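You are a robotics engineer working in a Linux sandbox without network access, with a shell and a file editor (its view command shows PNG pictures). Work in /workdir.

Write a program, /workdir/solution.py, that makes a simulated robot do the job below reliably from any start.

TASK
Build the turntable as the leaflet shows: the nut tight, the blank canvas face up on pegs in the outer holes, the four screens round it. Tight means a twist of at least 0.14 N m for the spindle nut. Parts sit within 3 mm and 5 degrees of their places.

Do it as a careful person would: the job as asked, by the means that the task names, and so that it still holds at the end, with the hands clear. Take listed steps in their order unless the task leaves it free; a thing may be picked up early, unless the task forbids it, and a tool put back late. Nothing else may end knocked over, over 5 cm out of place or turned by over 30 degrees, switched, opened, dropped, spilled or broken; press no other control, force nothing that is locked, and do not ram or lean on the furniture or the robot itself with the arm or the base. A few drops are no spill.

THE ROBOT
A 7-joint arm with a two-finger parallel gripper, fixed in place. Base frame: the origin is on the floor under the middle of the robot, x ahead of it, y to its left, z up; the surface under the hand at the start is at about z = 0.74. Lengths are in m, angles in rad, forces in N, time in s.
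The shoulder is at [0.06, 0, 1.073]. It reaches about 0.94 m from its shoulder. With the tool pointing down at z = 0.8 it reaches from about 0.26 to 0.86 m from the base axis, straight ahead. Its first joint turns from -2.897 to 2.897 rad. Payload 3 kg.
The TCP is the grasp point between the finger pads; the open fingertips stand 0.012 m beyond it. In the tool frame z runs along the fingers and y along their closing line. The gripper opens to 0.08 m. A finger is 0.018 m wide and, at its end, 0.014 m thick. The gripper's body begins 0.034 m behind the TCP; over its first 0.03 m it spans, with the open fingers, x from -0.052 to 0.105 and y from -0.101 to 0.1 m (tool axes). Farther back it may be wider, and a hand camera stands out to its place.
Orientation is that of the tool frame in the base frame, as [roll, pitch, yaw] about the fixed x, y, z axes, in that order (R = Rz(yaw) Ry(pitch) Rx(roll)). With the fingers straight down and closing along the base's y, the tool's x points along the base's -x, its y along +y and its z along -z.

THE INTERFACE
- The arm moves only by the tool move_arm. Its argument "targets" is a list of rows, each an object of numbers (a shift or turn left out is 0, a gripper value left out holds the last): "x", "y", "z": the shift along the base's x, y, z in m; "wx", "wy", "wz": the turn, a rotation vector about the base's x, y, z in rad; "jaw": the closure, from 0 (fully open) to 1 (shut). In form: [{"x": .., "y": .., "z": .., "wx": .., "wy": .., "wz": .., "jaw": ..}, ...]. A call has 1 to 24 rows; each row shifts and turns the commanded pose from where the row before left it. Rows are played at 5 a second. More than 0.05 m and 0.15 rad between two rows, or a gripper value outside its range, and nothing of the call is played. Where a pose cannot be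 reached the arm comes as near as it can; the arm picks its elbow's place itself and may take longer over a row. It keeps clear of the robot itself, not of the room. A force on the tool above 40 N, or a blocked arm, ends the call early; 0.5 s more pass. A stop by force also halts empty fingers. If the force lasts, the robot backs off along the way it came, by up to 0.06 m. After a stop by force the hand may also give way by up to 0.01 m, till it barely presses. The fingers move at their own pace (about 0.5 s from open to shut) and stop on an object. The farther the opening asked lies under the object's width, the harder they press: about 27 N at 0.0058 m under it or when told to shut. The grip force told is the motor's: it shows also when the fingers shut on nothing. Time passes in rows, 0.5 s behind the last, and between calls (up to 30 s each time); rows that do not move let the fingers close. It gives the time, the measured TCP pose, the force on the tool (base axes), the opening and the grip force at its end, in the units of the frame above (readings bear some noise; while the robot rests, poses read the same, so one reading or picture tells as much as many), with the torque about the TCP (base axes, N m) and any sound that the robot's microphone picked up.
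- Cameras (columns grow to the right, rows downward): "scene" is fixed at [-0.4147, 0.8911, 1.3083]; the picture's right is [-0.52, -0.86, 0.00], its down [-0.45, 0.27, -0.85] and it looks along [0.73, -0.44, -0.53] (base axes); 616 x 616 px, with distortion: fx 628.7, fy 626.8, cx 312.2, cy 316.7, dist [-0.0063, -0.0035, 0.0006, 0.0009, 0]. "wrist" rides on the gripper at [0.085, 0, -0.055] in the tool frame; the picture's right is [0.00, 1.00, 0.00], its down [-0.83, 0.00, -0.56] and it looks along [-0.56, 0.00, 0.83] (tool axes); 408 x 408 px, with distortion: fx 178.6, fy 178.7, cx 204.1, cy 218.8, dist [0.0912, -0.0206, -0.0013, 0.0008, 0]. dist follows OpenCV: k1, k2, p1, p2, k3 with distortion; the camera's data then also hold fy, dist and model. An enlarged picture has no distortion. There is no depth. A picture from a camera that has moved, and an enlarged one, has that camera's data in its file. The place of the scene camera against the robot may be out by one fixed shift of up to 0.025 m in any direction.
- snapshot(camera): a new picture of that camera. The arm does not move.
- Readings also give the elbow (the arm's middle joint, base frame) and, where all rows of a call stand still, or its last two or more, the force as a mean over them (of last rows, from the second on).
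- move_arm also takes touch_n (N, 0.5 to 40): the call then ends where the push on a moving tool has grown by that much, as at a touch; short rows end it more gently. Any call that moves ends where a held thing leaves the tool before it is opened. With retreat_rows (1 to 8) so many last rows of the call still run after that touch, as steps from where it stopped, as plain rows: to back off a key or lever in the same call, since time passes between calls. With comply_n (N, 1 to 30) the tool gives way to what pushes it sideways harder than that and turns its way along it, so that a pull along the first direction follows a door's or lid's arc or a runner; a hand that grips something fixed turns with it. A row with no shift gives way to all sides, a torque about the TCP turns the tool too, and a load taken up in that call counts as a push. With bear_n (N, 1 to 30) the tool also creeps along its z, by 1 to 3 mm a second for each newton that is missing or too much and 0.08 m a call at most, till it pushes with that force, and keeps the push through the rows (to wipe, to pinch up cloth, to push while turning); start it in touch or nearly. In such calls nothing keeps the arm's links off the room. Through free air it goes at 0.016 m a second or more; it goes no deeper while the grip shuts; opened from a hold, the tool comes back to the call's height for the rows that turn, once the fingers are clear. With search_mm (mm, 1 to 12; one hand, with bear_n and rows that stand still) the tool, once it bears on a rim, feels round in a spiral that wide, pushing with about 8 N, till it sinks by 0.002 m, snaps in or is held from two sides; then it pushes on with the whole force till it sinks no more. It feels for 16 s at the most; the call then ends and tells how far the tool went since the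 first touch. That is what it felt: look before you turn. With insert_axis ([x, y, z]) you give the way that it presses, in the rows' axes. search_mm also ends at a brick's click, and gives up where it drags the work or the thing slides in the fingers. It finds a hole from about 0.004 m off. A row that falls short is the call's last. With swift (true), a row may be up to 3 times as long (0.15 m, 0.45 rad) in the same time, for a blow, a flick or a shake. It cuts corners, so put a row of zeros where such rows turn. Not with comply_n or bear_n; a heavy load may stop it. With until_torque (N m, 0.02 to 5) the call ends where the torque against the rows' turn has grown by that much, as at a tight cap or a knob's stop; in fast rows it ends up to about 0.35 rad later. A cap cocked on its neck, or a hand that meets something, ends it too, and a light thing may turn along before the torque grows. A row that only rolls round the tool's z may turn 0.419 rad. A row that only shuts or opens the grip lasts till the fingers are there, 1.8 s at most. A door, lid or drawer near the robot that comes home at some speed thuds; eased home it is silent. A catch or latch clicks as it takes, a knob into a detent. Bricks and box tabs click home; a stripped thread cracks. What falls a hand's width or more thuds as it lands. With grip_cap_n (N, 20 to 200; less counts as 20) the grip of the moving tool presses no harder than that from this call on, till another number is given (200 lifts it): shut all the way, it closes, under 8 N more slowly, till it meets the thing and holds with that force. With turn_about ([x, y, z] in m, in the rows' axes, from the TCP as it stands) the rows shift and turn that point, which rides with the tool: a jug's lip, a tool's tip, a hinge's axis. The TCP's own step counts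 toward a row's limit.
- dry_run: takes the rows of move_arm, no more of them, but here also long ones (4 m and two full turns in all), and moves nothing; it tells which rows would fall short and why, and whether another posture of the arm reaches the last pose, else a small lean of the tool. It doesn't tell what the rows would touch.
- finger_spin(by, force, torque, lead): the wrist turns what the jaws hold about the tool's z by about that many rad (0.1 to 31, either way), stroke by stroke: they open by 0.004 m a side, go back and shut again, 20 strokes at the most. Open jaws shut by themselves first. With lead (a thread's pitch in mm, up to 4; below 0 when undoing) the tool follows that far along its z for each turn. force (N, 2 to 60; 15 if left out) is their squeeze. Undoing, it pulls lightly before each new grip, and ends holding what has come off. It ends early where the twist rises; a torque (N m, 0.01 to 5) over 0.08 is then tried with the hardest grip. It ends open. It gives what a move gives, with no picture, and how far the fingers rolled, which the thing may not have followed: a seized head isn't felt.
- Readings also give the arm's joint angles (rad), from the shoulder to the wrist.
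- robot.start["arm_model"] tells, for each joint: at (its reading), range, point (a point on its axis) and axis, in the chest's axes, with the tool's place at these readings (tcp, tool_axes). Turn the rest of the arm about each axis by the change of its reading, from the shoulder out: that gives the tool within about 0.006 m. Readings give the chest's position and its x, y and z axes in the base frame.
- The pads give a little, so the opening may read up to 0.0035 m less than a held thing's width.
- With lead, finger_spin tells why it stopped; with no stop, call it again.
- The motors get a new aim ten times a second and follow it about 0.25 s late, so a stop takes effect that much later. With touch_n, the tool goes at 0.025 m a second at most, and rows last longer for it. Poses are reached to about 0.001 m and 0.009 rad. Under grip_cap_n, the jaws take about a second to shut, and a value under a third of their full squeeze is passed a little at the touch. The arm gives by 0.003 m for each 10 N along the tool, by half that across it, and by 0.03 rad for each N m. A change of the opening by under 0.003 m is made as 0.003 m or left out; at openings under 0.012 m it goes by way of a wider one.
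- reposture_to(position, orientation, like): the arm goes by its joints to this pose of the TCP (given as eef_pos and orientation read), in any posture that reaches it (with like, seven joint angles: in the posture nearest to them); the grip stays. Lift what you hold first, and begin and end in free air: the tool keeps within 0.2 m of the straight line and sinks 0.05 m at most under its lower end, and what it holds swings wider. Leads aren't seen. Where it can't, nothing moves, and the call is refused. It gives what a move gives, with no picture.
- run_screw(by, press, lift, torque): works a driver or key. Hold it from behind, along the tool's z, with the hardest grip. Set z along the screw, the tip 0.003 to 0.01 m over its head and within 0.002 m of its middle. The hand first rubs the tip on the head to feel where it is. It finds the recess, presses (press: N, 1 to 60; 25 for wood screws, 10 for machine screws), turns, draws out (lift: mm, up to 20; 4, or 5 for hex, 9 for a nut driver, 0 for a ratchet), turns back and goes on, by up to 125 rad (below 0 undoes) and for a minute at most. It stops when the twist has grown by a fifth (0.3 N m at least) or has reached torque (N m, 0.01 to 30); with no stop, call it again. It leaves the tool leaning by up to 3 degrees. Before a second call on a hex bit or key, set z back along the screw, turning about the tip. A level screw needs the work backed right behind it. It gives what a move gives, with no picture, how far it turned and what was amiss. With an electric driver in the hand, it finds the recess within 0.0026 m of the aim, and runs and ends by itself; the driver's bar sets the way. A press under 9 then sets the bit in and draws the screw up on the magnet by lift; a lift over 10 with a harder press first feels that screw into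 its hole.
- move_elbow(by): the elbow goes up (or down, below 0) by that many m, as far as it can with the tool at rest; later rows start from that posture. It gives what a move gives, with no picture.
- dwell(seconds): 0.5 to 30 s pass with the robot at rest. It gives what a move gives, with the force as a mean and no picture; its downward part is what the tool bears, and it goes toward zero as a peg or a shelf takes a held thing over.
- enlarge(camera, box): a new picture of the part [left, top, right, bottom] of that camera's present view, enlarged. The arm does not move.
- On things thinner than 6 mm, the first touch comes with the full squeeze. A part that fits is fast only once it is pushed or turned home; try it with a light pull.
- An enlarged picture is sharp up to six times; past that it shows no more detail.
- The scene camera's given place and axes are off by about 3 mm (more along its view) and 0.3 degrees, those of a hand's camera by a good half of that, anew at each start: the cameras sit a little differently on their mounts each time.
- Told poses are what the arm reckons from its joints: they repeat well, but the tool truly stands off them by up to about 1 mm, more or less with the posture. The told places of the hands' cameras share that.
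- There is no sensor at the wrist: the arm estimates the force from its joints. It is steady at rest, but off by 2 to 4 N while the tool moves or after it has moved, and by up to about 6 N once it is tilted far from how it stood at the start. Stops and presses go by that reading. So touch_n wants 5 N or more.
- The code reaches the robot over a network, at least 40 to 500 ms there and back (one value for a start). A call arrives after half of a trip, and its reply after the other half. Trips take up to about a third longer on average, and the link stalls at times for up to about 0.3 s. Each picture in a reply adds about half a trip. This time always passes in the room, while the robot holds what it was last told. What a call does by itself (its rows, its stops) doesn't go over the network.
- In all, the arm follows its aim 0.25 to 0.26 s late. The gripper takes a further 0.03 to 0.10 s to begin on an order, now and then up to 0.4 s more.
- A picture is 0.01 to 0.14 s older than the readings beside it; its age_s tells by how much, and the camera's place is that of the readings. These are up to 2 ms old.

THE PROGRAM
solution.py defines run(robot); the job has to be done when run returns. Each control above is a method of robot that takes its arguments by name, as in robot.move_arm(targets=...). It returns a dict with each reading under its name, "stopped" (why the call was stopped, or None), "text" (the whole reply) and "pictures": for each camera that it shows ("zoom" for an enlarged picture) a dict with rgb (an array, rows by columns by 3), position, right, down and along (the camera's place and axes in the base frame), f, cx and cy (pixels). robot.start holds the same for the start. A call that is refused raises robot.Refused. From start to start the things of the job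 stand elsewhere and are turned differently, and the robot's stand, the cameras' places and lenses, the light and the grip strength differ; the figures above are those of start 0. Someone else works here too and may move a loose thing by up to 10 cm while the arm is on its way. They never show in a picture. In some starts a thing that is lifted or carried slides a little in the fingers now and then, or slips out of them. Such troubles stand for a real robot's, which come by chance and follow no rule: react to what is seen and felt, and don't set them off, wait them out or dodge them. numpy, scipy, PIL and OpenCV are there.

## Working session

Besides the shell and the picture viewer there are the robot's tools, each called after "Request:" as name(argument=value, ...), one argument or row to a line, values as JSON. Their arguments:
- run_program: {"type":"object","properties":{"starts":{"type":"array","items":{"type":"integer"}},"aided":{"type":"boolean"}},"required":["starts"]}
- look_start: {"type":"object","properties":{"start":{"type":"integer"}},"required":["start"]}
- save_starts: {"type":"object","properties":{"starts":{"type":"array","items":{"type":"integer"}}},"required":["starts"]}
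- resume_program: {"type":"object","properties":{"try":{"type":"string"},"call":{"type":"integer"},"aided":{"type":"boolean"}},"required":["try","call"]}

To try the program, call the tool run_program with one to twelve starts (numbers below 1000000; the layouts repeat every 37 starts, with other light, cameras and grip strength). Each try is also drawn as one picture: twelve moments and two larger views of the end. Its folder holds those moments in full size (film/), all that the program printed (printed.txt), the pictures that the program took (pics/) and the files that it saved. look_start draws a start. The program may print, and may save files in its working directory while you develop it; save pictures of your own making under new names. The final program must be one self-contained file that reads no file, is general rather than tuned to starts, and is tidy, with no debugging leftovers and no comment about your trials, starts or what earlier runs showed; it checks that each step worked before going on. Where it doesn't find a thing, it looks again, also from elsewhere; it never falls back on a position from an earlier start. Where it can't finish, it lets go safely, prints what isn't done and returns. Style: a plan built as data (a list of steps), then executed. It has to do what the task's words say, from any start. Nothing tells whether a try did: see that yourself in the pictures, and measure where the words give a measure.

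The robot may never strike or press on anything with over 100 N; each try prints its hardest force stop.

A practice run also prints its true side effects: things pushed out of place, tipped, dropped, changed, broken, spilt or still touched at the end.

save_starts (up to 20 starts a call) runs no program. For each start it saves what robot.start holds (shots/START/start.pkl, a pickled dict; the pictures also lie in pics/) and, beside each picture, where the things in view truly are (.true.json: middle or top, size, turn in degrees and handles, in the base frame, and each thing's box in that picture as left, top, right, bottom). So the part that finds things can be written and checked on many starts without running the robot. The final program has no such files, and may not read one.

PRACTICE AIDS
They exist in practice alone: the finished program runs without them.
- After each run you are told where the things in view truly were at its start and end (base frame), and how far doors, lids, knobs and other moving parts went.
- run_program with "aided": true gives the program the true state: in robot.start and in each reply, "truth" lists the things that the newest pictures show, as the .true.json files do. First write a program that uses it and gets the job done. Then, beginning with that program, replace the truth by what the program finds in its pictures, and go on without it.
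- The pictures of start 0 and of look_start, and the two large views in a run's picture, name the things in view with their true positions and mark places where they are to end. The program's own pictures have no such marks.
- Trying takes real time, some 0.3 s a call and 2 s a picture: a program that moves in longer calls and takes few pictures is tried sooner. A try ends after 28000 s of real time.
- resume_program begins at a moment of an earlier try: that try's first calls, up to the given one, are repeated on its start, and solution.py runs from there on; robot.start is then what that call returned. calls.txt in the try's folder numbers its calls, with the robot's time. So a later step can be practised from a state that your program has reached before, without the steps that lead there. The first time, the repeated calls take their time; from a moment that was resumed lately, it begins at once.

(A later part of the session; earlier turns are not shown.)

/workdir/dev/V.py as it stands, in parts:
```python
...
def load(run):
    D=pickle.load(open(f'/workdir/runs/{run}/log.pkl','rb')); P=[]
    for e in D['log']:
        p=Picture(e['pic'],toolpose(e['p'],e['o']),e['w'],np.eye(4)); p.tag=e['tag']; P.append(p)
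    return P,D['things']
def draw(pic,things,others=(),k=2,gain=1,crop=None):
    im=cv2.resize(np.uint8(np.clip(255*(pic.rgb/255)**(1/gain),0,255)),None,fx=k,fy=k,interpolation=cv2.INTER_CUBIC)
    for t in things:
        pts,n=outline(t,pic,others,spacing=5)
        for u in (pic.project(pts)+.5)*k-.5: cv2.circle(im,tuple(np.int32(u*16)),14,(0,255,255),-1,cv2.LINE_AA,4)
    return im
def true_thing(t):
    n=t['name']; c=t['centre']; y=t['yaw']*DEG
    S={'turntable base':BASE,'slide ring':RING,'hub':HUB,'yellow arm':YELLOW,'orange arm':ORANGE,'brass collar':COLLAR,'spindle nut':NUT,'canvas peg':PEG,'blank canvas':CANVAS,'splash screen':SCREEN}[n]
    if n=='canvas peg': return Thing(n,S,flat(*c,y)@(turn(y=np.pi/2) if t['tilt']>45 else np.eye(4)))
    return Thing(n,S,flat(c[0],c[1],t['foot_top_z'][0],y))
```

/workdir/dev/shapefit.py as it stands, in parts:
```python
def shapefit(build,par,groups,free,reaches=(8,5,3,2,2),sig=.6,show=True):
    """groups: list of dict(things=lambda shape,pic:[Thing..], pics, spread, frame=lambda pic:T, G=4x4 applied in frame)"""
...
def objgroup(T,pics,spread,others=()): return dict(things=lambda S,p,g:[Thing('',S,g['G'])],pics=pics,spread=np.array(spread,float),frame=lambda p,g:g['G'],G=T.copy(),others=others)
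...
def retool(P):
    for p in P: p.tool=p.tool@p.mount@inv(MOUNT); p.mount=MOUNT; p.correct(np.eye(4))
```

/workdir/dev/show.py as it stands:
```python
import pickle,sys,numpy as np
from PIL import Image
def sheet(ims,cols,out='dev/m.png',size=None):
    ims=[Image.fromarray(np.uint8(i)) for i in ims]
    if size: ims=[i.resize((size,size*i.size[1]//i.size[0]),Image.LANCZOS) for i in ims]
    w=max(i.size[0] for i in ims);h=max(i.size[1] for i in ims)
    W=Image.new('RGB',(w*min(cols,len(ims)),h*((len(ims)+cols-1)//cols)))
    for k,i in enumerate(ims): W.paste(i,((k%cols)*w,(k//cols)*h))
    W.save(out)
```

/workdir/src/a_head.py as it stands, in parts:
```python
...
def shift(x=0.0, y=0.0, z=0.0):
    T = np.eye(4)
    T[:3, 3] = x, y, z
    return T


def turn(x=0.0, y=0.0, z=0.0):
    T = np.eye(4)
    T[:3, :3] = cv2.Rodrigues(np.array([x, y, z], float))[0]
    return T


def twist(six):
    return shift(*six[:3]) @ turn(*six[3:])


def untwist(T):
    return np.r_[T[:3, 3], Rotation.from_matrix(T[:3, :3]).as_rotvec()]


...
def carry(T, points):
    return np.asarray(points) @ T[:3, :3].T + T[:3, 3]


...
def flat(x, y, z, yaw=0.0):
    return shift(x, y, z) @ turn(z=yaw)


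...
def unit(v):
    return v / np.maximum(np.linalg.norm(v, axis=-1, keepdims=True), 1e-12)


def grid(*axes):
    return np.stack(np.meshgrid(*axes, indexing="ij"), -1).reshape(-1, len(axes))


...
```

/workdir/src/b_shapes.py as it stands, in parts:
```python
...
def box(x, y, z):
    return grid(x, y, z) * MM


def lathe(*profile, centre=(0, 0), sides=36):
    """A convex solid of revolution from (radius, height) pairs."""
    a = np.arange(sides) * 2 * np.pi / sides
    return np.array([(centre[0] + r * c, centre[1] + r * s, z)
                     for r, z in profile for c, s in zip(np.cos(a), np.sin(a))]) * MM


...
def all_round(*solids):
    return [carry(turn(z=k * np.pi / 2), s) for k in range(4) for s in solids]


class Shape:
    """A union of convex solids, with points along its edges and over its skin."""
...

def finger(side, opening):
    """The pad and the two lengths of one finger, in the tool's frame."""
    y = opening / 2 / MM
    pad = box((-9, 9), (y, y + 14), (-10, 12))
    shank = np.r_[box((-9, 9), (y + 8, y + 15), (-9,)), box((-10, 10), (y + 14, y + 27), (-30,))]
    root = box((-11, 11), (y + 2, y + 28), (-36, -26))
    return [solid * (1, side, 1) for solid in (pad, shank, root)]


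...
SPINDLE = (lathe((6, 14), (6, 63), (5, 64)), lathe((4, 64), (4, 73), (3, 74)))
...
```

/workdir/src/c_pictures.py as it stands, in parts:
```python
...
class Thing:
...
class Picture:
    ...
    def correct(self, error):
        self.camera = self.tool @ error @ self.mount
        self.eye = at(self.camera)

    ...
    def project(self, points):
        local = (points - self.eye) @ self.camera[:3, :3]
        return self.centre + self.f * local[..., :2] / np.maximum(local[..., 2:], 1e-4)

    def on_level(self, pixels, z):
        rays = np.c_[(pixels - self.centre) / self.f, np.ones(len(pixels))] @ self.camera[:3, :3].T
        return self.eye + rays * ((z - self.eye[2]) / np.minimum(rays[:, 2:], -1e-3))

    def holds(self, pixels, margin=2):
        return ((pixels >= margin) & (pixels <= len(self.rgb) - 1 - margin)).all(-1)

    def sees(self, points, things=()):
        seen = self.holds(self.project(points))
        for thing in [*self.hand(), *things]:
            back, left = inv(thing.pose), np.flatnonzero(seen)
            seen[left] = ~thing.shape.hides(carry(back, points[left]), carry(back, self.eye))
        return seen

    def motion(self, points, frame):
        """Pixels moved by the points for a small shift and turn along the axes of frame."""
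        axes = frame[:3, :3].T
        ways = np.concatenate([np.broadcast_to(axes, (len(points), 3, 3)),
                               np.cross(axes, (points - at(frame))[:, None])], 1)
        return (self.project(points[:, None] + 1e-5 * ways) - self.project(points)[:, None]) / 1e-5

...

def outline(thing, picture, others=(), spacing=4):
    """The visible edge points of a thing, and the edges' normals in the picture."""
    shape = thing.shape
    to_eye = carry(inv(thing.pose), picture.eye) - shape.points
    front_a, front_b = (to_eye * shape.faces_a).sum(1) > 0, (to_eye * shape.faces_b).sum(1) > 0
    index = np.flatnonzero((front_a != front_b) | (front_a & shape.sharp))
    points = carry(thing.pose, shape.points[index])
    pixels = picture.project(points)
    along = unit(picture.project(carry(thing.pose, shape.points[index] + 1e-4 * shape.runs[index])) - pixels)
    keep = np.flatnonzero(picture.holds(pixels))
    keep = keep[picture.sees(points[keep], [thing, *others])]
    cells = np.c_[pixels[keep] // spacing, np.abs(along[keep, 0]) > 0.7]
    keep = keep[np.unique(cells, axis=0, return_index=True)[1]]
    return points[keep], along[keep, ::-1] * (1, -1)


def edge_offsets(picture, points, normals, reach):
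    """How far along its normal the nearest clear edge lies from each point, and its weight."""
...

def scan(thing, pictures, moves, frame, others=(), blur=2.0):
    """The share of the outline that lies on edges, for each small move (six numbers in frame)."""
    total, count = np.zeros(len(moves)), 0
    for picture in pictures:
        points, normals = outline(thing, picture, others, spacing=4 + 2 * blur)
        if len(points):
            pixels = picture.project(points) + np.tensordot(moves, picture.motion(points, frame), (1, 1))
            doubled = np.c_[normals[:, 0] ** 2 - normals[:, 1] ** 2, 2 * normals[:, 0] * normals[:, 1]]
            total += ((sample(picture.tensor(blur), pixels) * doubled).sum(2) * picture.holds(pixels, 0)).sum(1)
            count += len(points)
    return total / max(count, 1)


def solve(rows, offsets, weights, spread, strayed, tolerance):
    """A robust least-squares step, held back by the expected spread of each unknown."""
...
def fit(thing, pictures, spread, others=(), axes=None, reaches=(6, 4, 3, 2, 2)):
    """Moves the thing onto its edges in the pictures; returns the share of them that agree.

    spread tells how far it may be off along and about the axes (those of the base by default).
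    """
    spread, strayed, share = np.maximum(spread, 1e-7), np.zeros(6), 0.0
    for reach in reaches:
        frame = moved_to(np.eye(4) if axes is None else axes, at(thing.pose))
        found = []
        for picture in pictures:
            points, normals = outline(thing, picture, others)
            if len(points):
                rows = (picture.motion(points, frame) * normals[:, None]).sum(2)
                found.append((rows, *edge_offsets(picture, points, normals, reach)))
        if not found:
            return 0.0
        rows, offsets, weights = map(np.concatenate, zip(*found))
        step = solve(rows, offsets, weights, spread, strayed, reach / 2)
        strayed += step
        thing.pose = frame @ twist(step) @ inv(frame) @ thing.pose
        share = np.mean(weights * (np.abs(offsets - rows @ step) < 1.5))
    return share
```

View /workdir/dev/m.png

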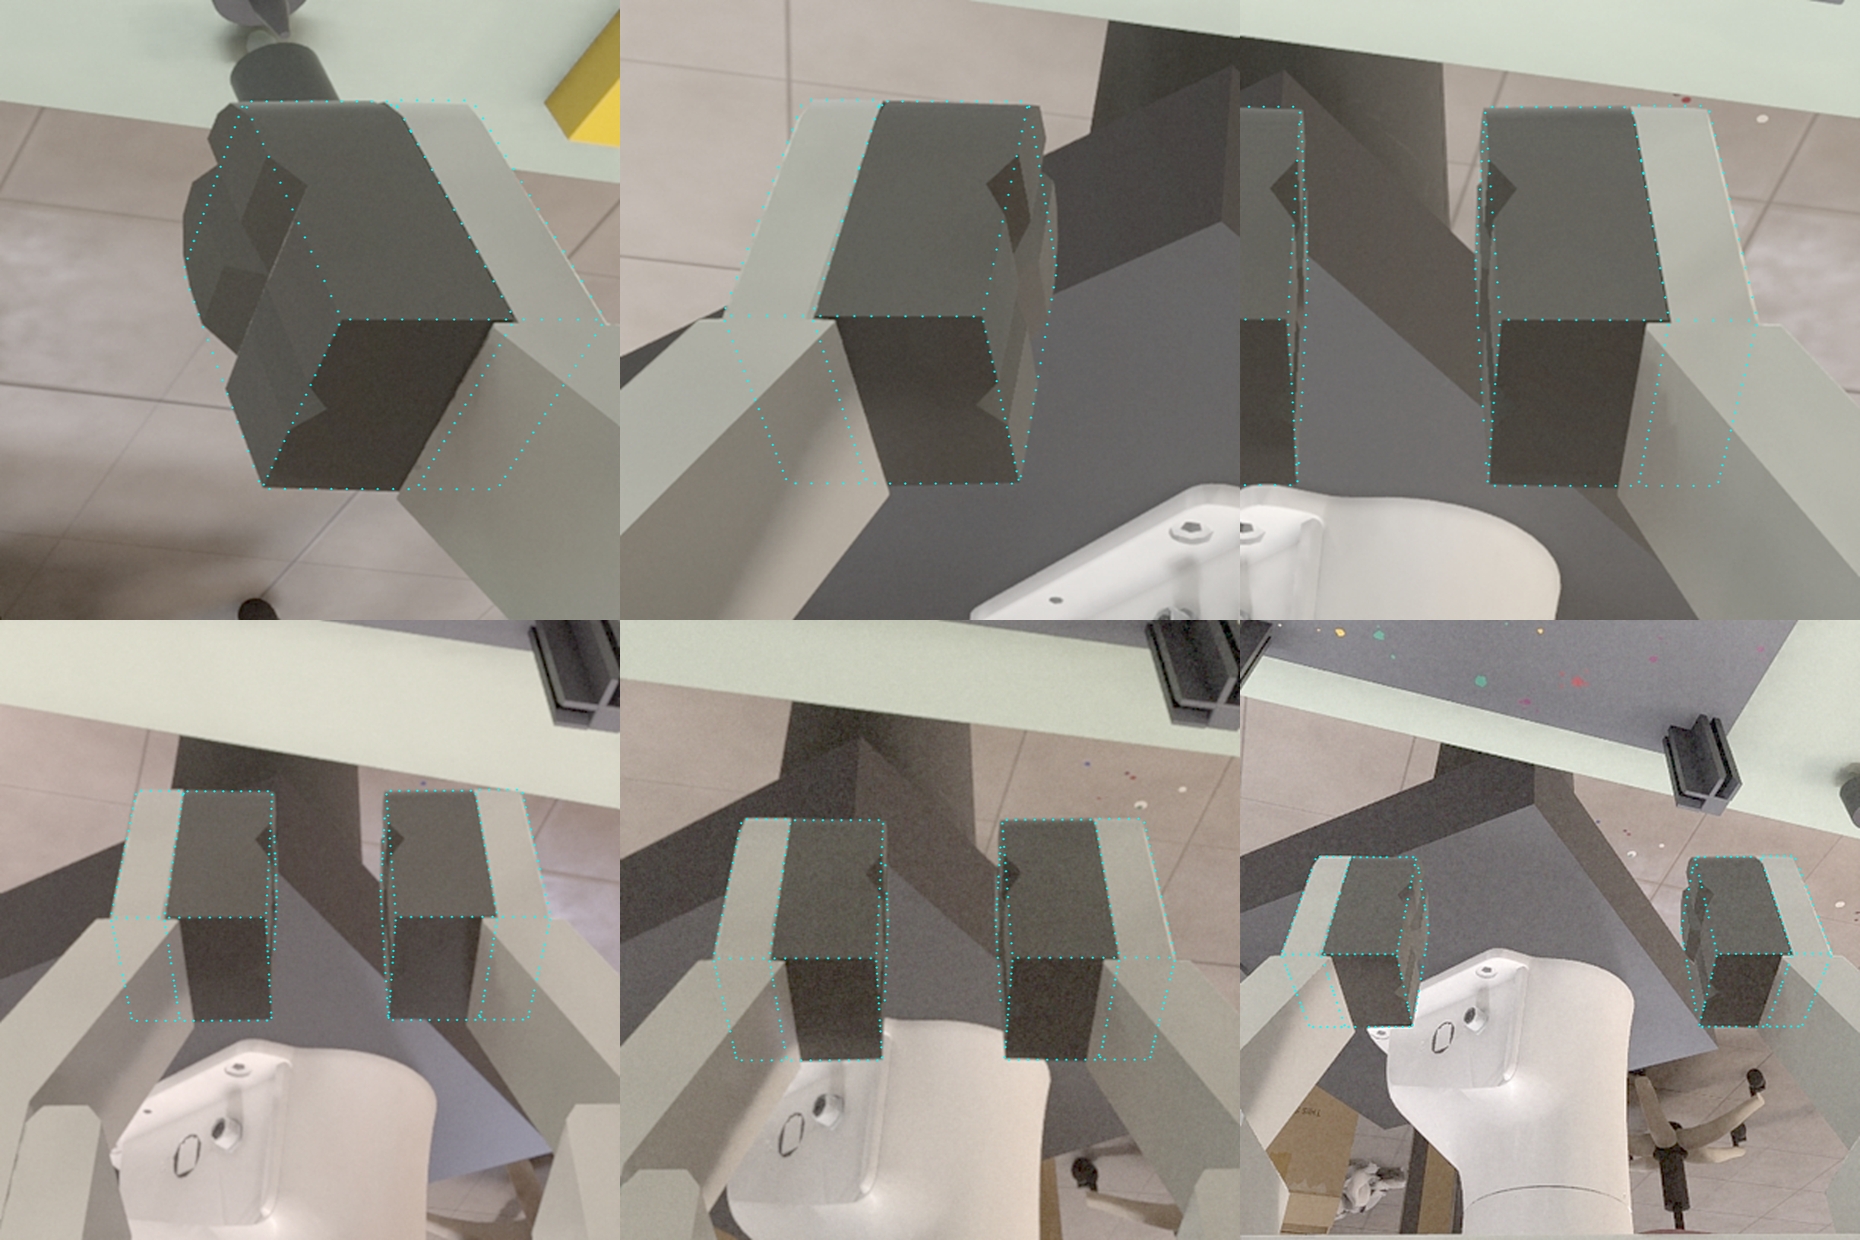

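```bash
cd /workdir; python3 - <<'E'
import re
s=open('src/b_shapes.py').read()
a=s.index('def finger(');b=s.index('PALM =')
s=s[:a]+'''def finger(side):
    """The pad, tip and shank of a shut finger, in the tool's frame."""
    pad, tip = box((-8.8, 8.8), (0.05, 9.5), (-4.7, 10.45)), box((-8.8, 8.8), (9.5, 14.45), (-4.7, 10.5))
    shank = np.r_[box((-9, 9), (8, 15.5), (-4.7,)), box((-10.5, 10.5), (15, 26.5), (-22, -36))]
    return [solid * (1, side, 1) for solid in (pad, tip, shank)]


FINGERS = {side: Shape(*finger(side)) for side in (-1, 1)}
'''+s[b:]
open('src/b_shapes.py','w').write(s)
s=open('src/c_pictures.py').read()
s+='''

def camera_error(pictures):
    """The camera's mounting error in the tool's frame, from pictures of the fingers."""
    for picture in pictures:
        picture.correct(np.eye(4))
    frame, spread = shift(z=3 * MM), np.r_[[2 * MM] * 3, [0.002] * 3]
    moves = np.c_[grid(*[np.arange(-6, 6.1, 0.6) * MM] * 3), np.zeros((21 ** 3, 3))]
    scores = sum(scan(finger, [p], moves, p.tool, blur=3, hand=False) for p in pictures for finger in p.hand()[1:])
    strayed, steps = np.zeros(6), moves[scores.argmax()]
    hand = np.eye(4)
    for reach in (8, 6, 4, 3, 2, 2):
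        strayed += steps
        hand = frame @ twist(steps) @ inv(frame) @ hand
        found = []
        for picture in pictures:
            picture.correct(inv(hand))
            for finger in picture.hand()[1:]:
                found += measure(finger, picture, picture.tool @ frame, reach, hand=False)
        rows, offsets, weights = map(np.concatenate, zip(*found))
        steps = solve(rows, offsets, weights, spread, strayed, reach / 2)
    return inv(hand), np.mean(weights * (np.abs(offsets) < 1.5))
'''
s=s.replace('''    def sees(self, points, things=()):
        seen = self.holds(self.project(points))
        for thing in [*self.hand(), *things]:''','''    def sees(self, points, things=(), hand=True):
        seen = self.holds(self.project(points))
        for thing in [*self.hand() * hand, *things]:''')
s=s.replace('def outline(thing, picture, others=(), spacing=4):','def outline(thing, picture, others=(), spacing=4, hand=True):').replace('[thing, *others])]','[thing, *others], hand)]')
s=s.replace('def scan(thing, pictures, moves, frame, others=(), blur=2.0):','def scan(thing, pictures, moves, frame, others=(), blur=2.0, hand=True):').replace('spacing=4 + 2 * blur)','4 + 2 * blur, hand)')
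s=s.replace('''        found = []
        for picture in pictures:
            points, normals = outline(thing, picture, others)
            if len(points):
                rows = (picture.motion(points, frame) * normals[:, None]).sum(2)
                found.append((rows, *edge_offsets(picture, points, normals, reach)))
''','''        found = sum((measure(thing, picture, frame, reach, others) for picture in pictures), [])
''')
s=s.replace('''def scan(''','''def measure(thing, picture, frame, reach, others=(), hand=True):
    """Equations that tie a small move of the thing to the edges near its outline."""
    points, normals = outline(thing, picture, others, hand=hand)
    if not len(points):
        return []
    rows = (picture.motion(points, frame) * normals[:, None]).sum(2)
    return [(rows, *edge_offsets(picture, points, normals, reach))]


def scan(''')
open('src/c_pictures.py','w').write(s)
E
cat >> dev/shapefit.py <<'E'
def loadcal(run):
    P,T=load(run); retool(P); t=time.time(); E,sh=camera_error([p for p in P if p.tag=='fingers'])
    for p in P: p.correct(E)
    return P,T
E
cat > dev/t5.py <<'E'
exec(open('/workdir/dev/V.py').read()); exec(open('/workdir/dev/shapefit.py').read())
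for s in ('014_start0','014_start3','014_start5','014_start20','015_start0'):
    P,T=load(s); retool(P); t=time.time(); E,sh=camera_error([p for p in P if p.tag=='fingers']); print(s,untwist(E)*1e3,sh,time.time()-t)
for p in P: p.correct(E)
def post(c0,c1,L,w0,w1,s0,s1,f0,f1,zc,zt):
    core=box((c0,c1),(c0,c1),(14,zt))
    walls=[np.r_[box((L,c0),(w0,s0),(14,zc)),box((L,c0),(w0,f0),(zt,))],np.r_[box((L,c0),(s1,w1),(14,zc)),box((L,c0),(f1,w1),(zt,))]]
    return [core,*walls,*[w[:,[1,0,2]] for w in walls]]
def build(h,**k): return Shape(box((-h,h),(-h,h),(0,14)),*[carry(turn(z=-np.pi/2),s) for s in post(**k)],*SPINDLE)
b=true_thing(T[0]); fit(b,[p for p in P if p.tag.startswith('cal')],[.003,.003,.003,.003,.003,.02]); print(untwist(b.pose))
par=dict(h=140,c0=116.8,c1=128,L=105,w0=116.8,w1=128,s0=120.5,s1=124.1,f0=118.7,f1=126.2,zc=64,zt=72)
pics=[p for p in P if p.tag=='post']
G=[objgroup(b.pose,[p for p in P if p.tag.startswith('cal')],[.003,.003,.003,.003,.003,.02])]
def buildall(h,**k): return Shape(box((-h,h),(-h,h),(0,14)),*all_round(*post(**k)),*SPINDLE)
par=shapefit(buildall,par,G,['h','c0','c1','L','w0','w1','zt'],reaches=(3,2,2,2)); b.pose=G[0]['G']; print(untwist(b.pose))
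G=[objgroup(b.pose,pics,[.001,.001,.001,.001,.001,.001])]
par=shapefit(build,par,G,[k for k in par if k not in('h','c1','zt')],reaches=(6,4,3,2,2),sig=1); print(untwist(G[0]['G']))
S=build(**par); sheet([draw(p,[Thing('',S,G[0]['G'])],gain=2) for p in pics[:6]],3,size=620)
E
python3 dev/t5.py
```

```text
014_start0 [-1.0033 -1.4268  0.7691  0.3918  0.0163 -0.3927] 0.57268703 0.3550999164581299
014_start3 [ 2.3103 -1.5818 -3.7603 -1.6138 -0.0972  1.3983] 0.5741433 0.3042120933532715
014_start5 [ 1.5174 -1.6688  1.5721 -0.8284 -0.2007  1.0108] 0.54643625 0.3075418472290039
014_start20 [ 0.4505 -1.6258  1.6418 -0.4845 -0.1282 -0.2035] 0.5768372 0.3067660331726074
015_start0 [-0.9615 -1.4063  0.6588  1.613   0.2765 -0.2997] 0.5245445 0.5366809368133545
[ 0.3696  0.4564  0.7376 -0.0006 -0.0006 -0.8036]
{'h': 140.02, 'c0': 117.51, 'c1': 128.01, 'L': 105.03, 'w0': 116.95, 'w1': 126.35, 's0': 120.5, 's1': 124.1, 'f0': 118.7, 'f1': 126.2, 'zc': 64.0, 'zt': 73.22} share 0.6 rms 0.57
[ 0.3697  0.4564  0.7376 -0.0002 -0.     -0.8036]
{'h': 140.02, 'c0': 118.13, 'c1': 128.01, 'L': 106.1, 'w0': 118.11, 'w1': 125.99, 's0': 122.28, 's1': 125.99, 'f0': 118.21, 'f1': 126.03, 'zc': 62.19, 'zt': 73.22} share 0.4 rms 0.64
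[ 0.3694  0.4567  0.7378 -0.0002 -0.0009 -0.8048]
```

View /workdir/dev/m.png

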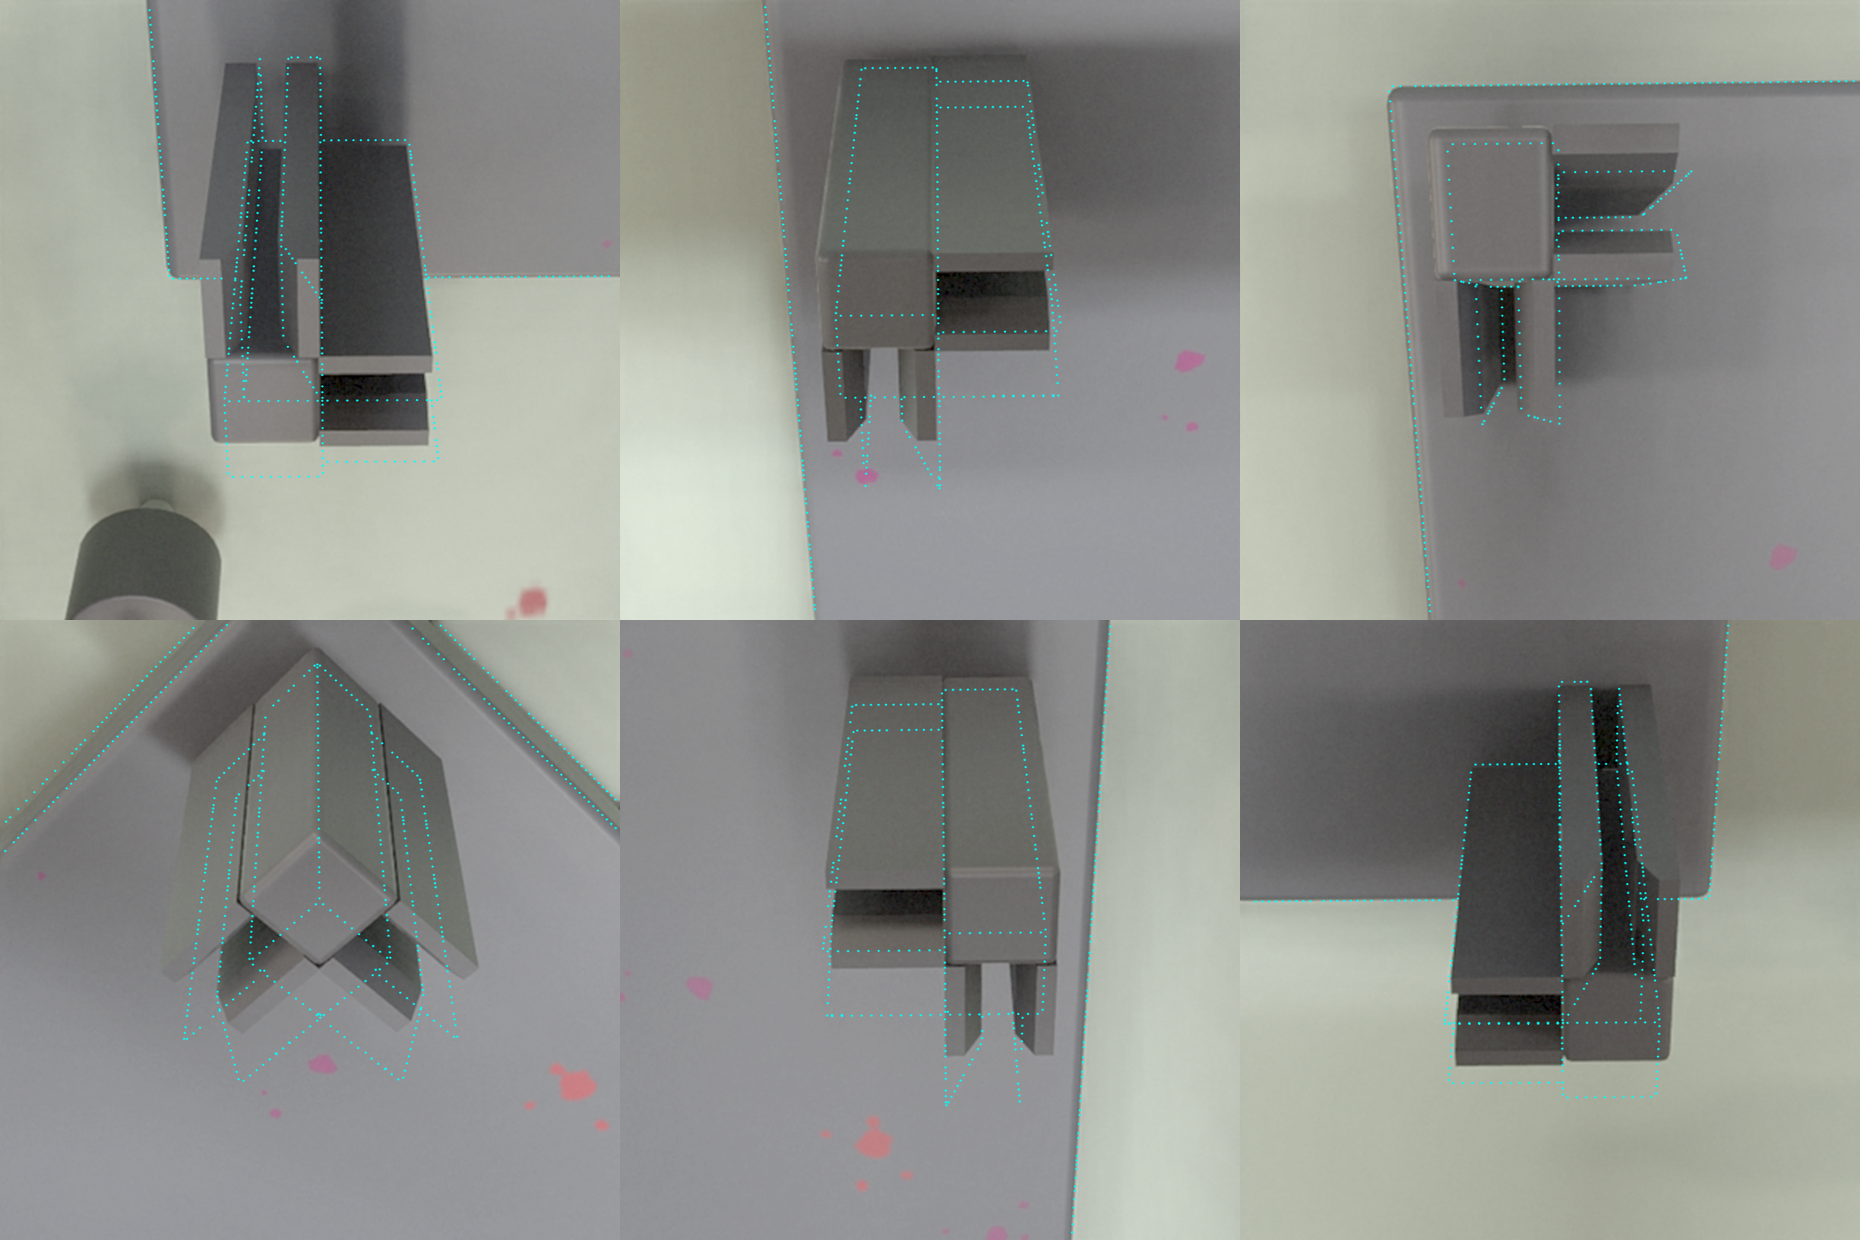

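```bash
cd /workdir; cat >> dev/shapefit.py <<'E'
def tri(obs,T=np.eye(4),k=408/620):
    A=np.zeros((3,3));b=np.zeros(3)
    for p,(u,v) in obs:
        d=unit(p.on_level(np.array([[u*k-.5,v*k-.5]]),.7)[0]-p.eye); M=np.eye(3)-np.outer(d,d); A+=M;b+=M@p.eye
    return carry(inv(T),np.linalg.solve(A,b))*1e3
E
cat > dev/t5.py <<'E'
exec(open('/workdir/dev/V.py').read()); exec(open('/workdir/dev/shapefit.py').read())
P,T=loadcal('015_start0'); q=[p for p in P if p.tag=='post']; B=flat(.3694,.4567,.74,-.8048)
print(tri(zip(q,[(320,358),(316,347),(313,279),(319,343),(325,343),(323,360)]),B))
print(tri(zip(q,[(212,441),(198,258),(192,129),(317,218),(438,248),(428,439)]),B))
for a,b in (((199,259),(432,252)),((220,259),(432,270)),((298,259),(430,332)),((320,259),(430,349)),((226,63),(405,56))): print(tri(zip(q,[a,b]),B))
print(tri([(q[1],(195+30,60)),(q[4],(1030-620,678-620)),(q[3],(317,28))],B))
E
python3 dev/t5.py
```

```text
[ 118.4901 -118.3802   62.645 ]
[ 129.9365 -129.7818   62.7579]
[ 106.3827 -130.3283   63.0443]
[ 106.3295 -128.2251   63.1135]
[ 106.3276 -120.4553   63.0111]
[ 106.2808 -118.2695   63.0428]
[ 106.3954 -130.217    13.1966]
[ 129.9477 -129.7302   13.1415]
```

```bash
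cd /workdir; cat > dev/t5.py <<'E'
exec(open('/workdir/dev/V.py').read()); exec(open('/workdir/dev/shapefit.py').read())
P,T=loadcal('015_start0')
def post(c0,c1,L,w0,w1,s0,s1,f0,f1,zc,zt,zb):
    core=box((c0,c1),(c0,c1),(zb,zt))
    walls=[np.r_[box((L,c0),(w0,s0),(zb,zc)),box((L,c0),(w0,f0),(zt,))],np.r_[box((L,c0),(s1,w1),(zb,zc)),box((L,c0),(f1,w1),(zt,))]]
    return [core,*walls,*[w[:,[1,0,2]] for w in walls]]
def build(h,z0,**k): return Shape(box((-h,h),(-h,h),(z0,14)),*[carry(turn(z=-np.pi/2),s) for s in post(**k)],*SPINDLE)
def buildall(h,z0,**k): return Shape(box((-h,h),(-h,h),(z0,14)),*all_round(*post(**k)))
par=dict(h=139.7,z0=4,c0=118.3,c1=130,L=106.3,w0=118.3,w1=130.3,s0=122.3,s1=126.3,f0=120.4,f1=128.2,zc=58,zt=64,zb=14)
pics=[p for p in P if p.tag=='post']
G=[objgroup(flat(.3694,.4567,.739,-.8048),[p for p in P if p.tag.startswith('cal')],[.003,.003,.003,.003,.003,.02])]
p2=shapefit(buildall,par,G,['h','z0','c0','c1','L','w0','w1','zt'],reaches=(4,3,2,2,2)); B=G[0]['G']; print(untwist(B))
G=[objgroup(B,pics,[.001,.001,.001,.001,.001,.001])]
par=shapefit(build,par,G,[k for k in par if k not in('c0','zb')],reaches=(6,4,3,2,2),sig=1); print(untwist(G[0]['G']))
S=build(**par); ims=[draw(p,[Thing('',S,G[0]['G'])],gain=2) for p in pics[:3]]
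def sp(r,z1,r2,z2,r3,z3,r4,z4): return Shape(lathe((r,14),(r,z1),(r2,z2)),lathe((r3,z2),(r3,z3),(r4,z4)))
pics=[p for p in P if p.tag=='spindle']; G=[objgroup(B,pics,[.001,.001,1e-5,1e-4,1e-4,1e-4])]
par=dict(r=6,z1=60,r2=5,z2=63,r3=4,z3=69,r4=2.8,z4=72)
par=shapefit(sp,par,G,list(par),reaches=(14,10,6,4,3,2,2),sig=1); print(untwist(G[0]['G']))
S=sp(**par); ims+=[draw(p,[Thing('',S,G[0]['G'])],gain=1.5) for p in pics[:3]]
sheet(ims,3,size=620)
E
python3 dev/t5.py
```

```text
{'h': 139.96, 'z0': 4.0, 'c0': 118.24, 'c1': 129.96, 'L': 106.18, 'w0': 118.21, 'w1': 130.23, 's0': 122.3, 's1': 126.3, 'f0': 120.4, 'f1': 128.2, 'zc': 58.0, 'zt': 64.79, 'zb': 14.0} share 0.79 rms 0.54
[ 0.3697  0.4564  0.7379  0.0001  0.0001 -0.8042]
{'h': 140.01, 'z0': 1.01, 'c0': 118.3, 'c1': 129.92, 'L': 106.08, 'w0': 118.15, 'w1': 130.13, 's0': 122.26, 's1': 126.05, 'f0': 120.43, 'f1': 128.02, 'zc': 60.47, 'zt': 65.15, 'zb': 14.0} share 0.62 rms 0.68
[ 0.3694  0.4567  0.738   0.0006  0.0005 -0.8049]
{'r': 6.02, 'z1': 60.57, 'r2': 5.24, 'z2': 65.27, 'r3': 4.01, 'z3': 70.51, 'r4': 3.03, 'z4': 73.17} share 0.66 rms 0.54
[ 0.3694  0.4565  0.7379  0.0001  0.0001 -0.8042]
```

View /workdir/dev/m.png

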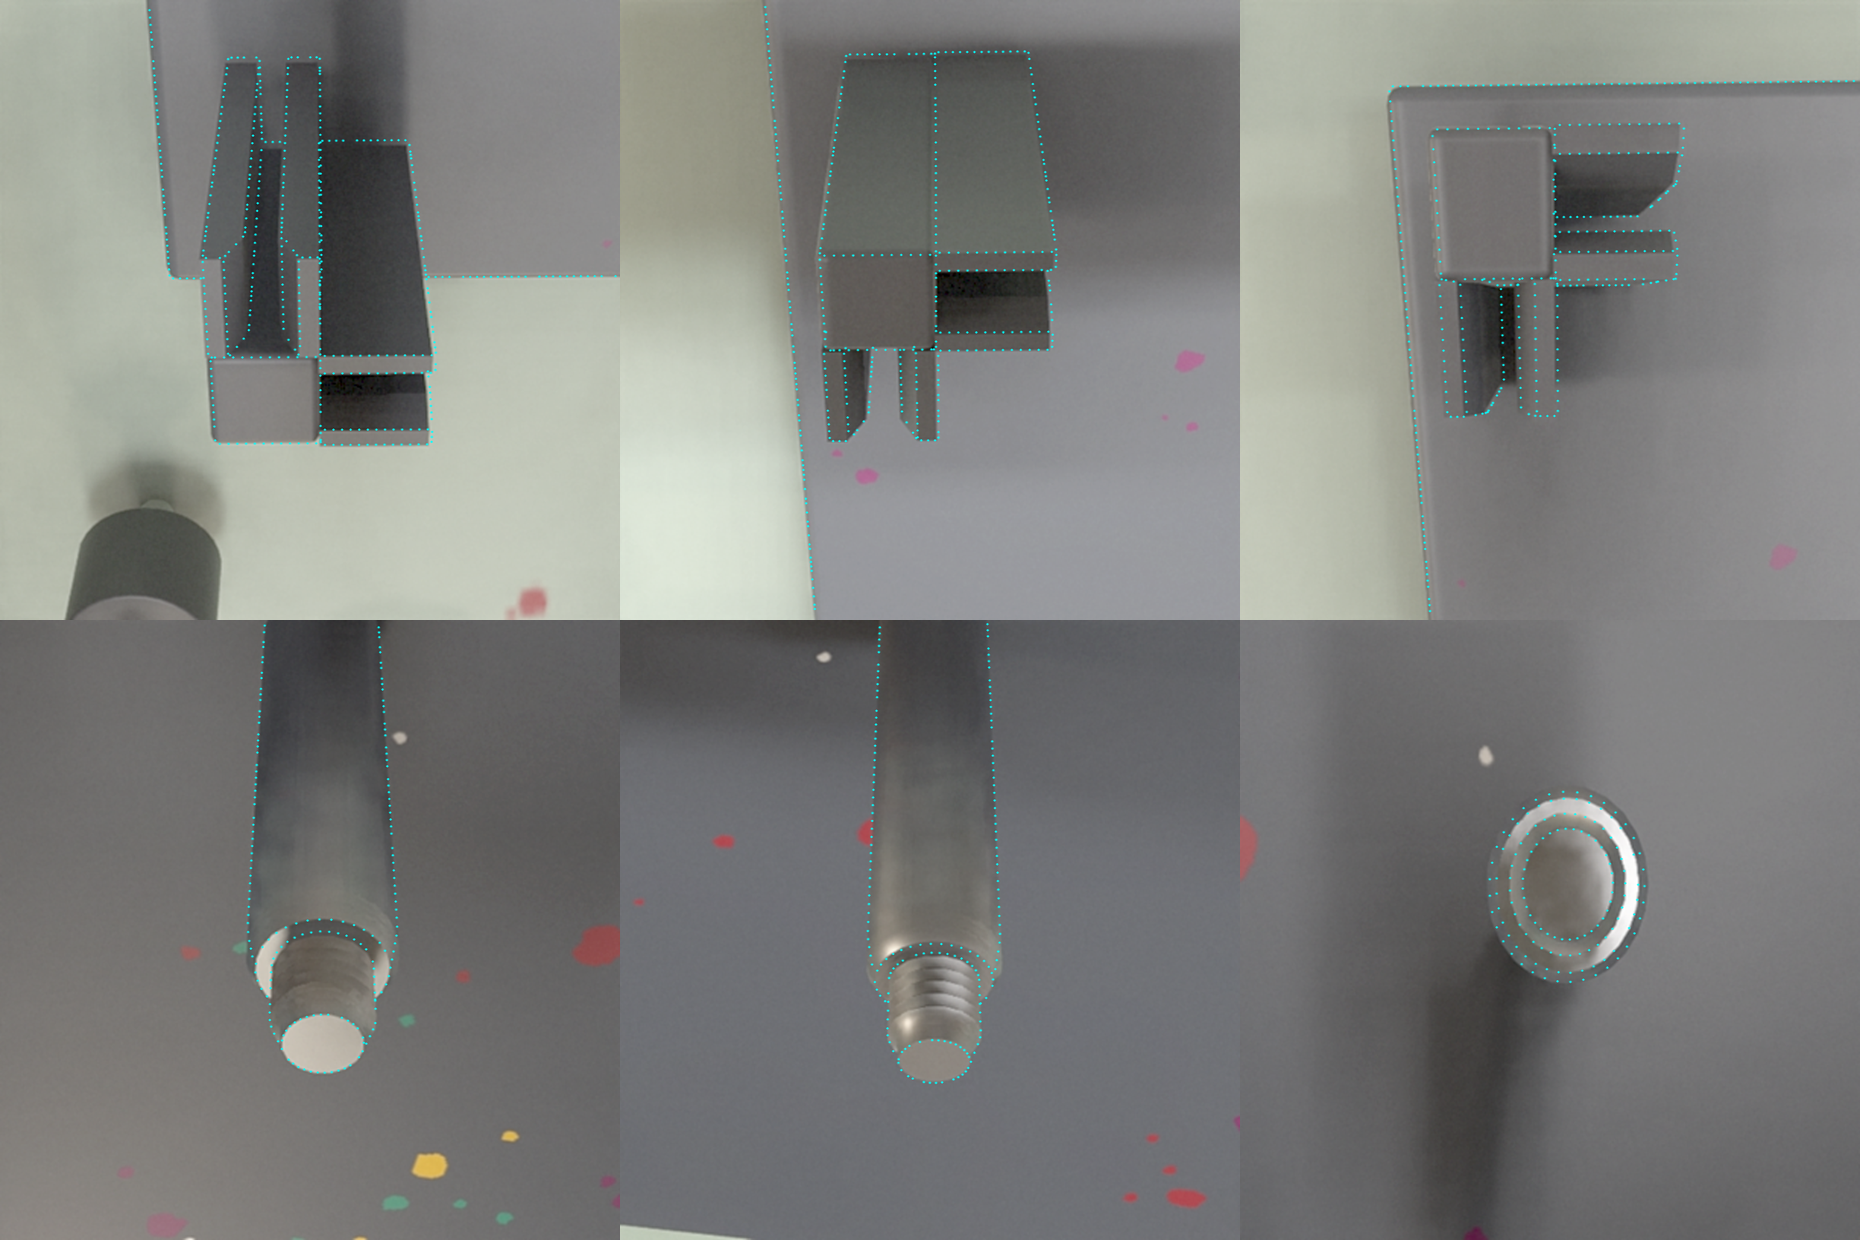

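```bash
cd /workdir; cat > dev/t6.py <<'E'
exec(open('/workdir/dev/V.py').read()); exec(open('/workdir/dev/shapefit.py').read())
P,T=loadcal('015_start0'); ims=[]; TH=[true_thing(t) for t in T]
def go(j,build,par,spread=(.002,.002,.002,1e-5,1e-5,.03),free=None,show=(0,1),pose=None):
    t=TH[j]; pics=[p for p in P if p.tag==f'part{j}']
    if pose is not None: t.pose=pose
    t.pose[2,3]-=.0009; t.shape=build(**par); oth=[x for x in TH if x is not t]
    m=np.c_[grid(*[np.arange(-3,3.1,.5)*MM]*2),np.zeros((169,4))]; sc=scan(t,pics,m,shift(*at(t.pose)),oth,blur=3); t.pose=shift(*m[sc.argmax(),:3])@t.pose
    G=[objgroup(t.pose,pics,spread,oth)]; print(t.name,round(sc.max(),2),end=' ')
    par=shapefit(build,par,G,free or list(par),reaches=(8,6,4,3,2,2),sig=.7); print('   ',at(G[0]['G']),T[j]['centre'])
    for i in show: ims.append(draw(pics[i],[Thing('',build(**par),G[0]['G'])],oth,gain=1.5))
rr=lambda r,h,c,ri,:Shape(lathe((r-c,0),(r,c),(r,h-c),(r-c,h)),marks=[rim(ri,h)])
go(1,lambda r,c,ri:rr(r,12,c,ri),dict(r=21,c=.5,ri=7.7),show=(1,))
go(5,lambda r,c,ri:rr(r,9,c,ri),dict(r=14,c=.5,ri=7.7),show=(1,))
def lug(a,b,z,c,d,h=32): return np.array([(a,a,14),(b,a,14),(a,b,14),(a,a,z),(b,a,z),(a,b,z),(c,c,h),(d,c,h),(c,d,h)])*MM
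go(2,lambda r,ri,**k:Shape(lathe((r,0),(r,14)),*all_round(lug(**k)),marks=[rim(ri,14)]),dict(r=29,ri=6.4,a=12.2,b=26,z=28,c=14,d=25),show=(0,1,2))
def holes(r,x1,x2): return [rim(r,14,(x,0)) for x in (-x2,-x1,x1,x2)]
go(3,lambda L,w,n,ri,**k:Shape(box((-L,-n),(-w,w),(0,14)),box((n,L),(-w,w),(0,14)),box((-n,n),(-w,w),(0,7)),marks=[*holes(**k),rim(ri,7)]),dict(L=97,w=12,n=12.3,ri=6.7,r=4.5,x1=55,x2=80),show=(1,))
go(4,lambda L,w,ri,**k:Shape(box((-L,L),(-w,w),(0,14)),marks=[*holes(**k),rim(ri,14)]),dict(L=97,w=12,ri=6.7,r=4.5,x1=55,x2=80),show=(0,))
peg=lambda R,p0,r0,p1,r1,c0,cz,cr,tz,tr:Shape(lathe((R,-10),(R,10)),lathe((r0,p0),(r1,p1),(r1,-10)),lathe((c0,10),(cr,cz),(tr,tz)))
pp=dict(R=12,p0=-23,r0=2.5,p1=-19,r1=4,c0=4.1,cz=14,cr=4,tz=24,tr=1.3)
go(6,peg,pp,show=(1,)); 
go(8,peg,pp,spread=(.002,.002,.002,.03,.03,1e-5),show=(0,2),pose=flat(*T[8]['centre'],T[8]['yaw']*DEG)@turn(y=np.pi/2))
go(15,lambda r,ri:Shape(lathe((r,0),(r,15)),marks=[rim(ri,15)]),dict(r=14.5,ri=4.2),show=(0,1))
sheet(ims,4,size=470)
E
python3 dev/t6.py
```

```text
slide ring 0.96 {'r': 21.08, 'c': 0.39, 'ri': 7.64} share 0.66 rms 0.62
    [0.4799 0.1953 0.7392] [0.48, 0.196, 0.746]
brass collar 0.99 {'r': 13.66, 'c': -0.02, 'ri': 7.48} share 0.6 rms 0.66
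    [0.6533 0.1027 0.7391] [0.653, 0.103, 0.744]
hub 0.74 {'r': 28.91, 'ri': 6.41, 'a': 12.49, 'b': 25.97, 'z': 27.96, 'c': 14.5, 'd': 25.41} share 0.62 rms 0.64
    [0.5096 0.2649 0.7393] [0.51, 0.266, 0.756]
yellow arm 0.97 {'L': 97.09, 'w': 11.9, 'n': 12.55, 'ri': 6.57, 'r': 4.35, 'x1': 55.3, 'x2': 80.36} share 0.68 rms 0.33
    [0.5253 0.1464 0.7389] [0.525, 0.147, 0.747]
orange arm 1.02 {'L': 96.89, 'w': 11.87, 'ri': 6.56, 'r': 4.37, 'x1': 55.09, 'x2': 80.11} share 0.68 rms 0.37
    [0.5813 0.1316 0.7388] [0.581, 0.132, 0.747]
canvas peg 0.8 {'R': 11.84, 'p0': -22.92, 'r0': 2.52, 'p1': -19.1, 'r1': 4.21, 'c0': 3.79, 'cz': 14.47, 'cr': 3.91, 'tz': 23.94, 'tr': 1.38} share 0.6 rms 0.73
    [0.3993 0.2145 0.7623] [0.399, 0.215, 0.763]
canvas peg 0.09 {'R': 12.36, 'p0': -22.94, 'r0': 2.53, 'p1': -19.01, 'r1': 4.06, 'c0': 4.58, 'cz': 14.0, 'cr': 4.11, 'tz': 23.98, 'tr': 1.54} share 0.15 rms 0.77
    [0.732  0.265  0.7505] [0.735, 0.268, 0.752]
spindle nut 0.76 {'r': 14.21, 'ri': 4.07} share 0.33 rms 0.82
    [0.6093 0.0434 0.7389] [0.609, 0.044, 0.748]
```

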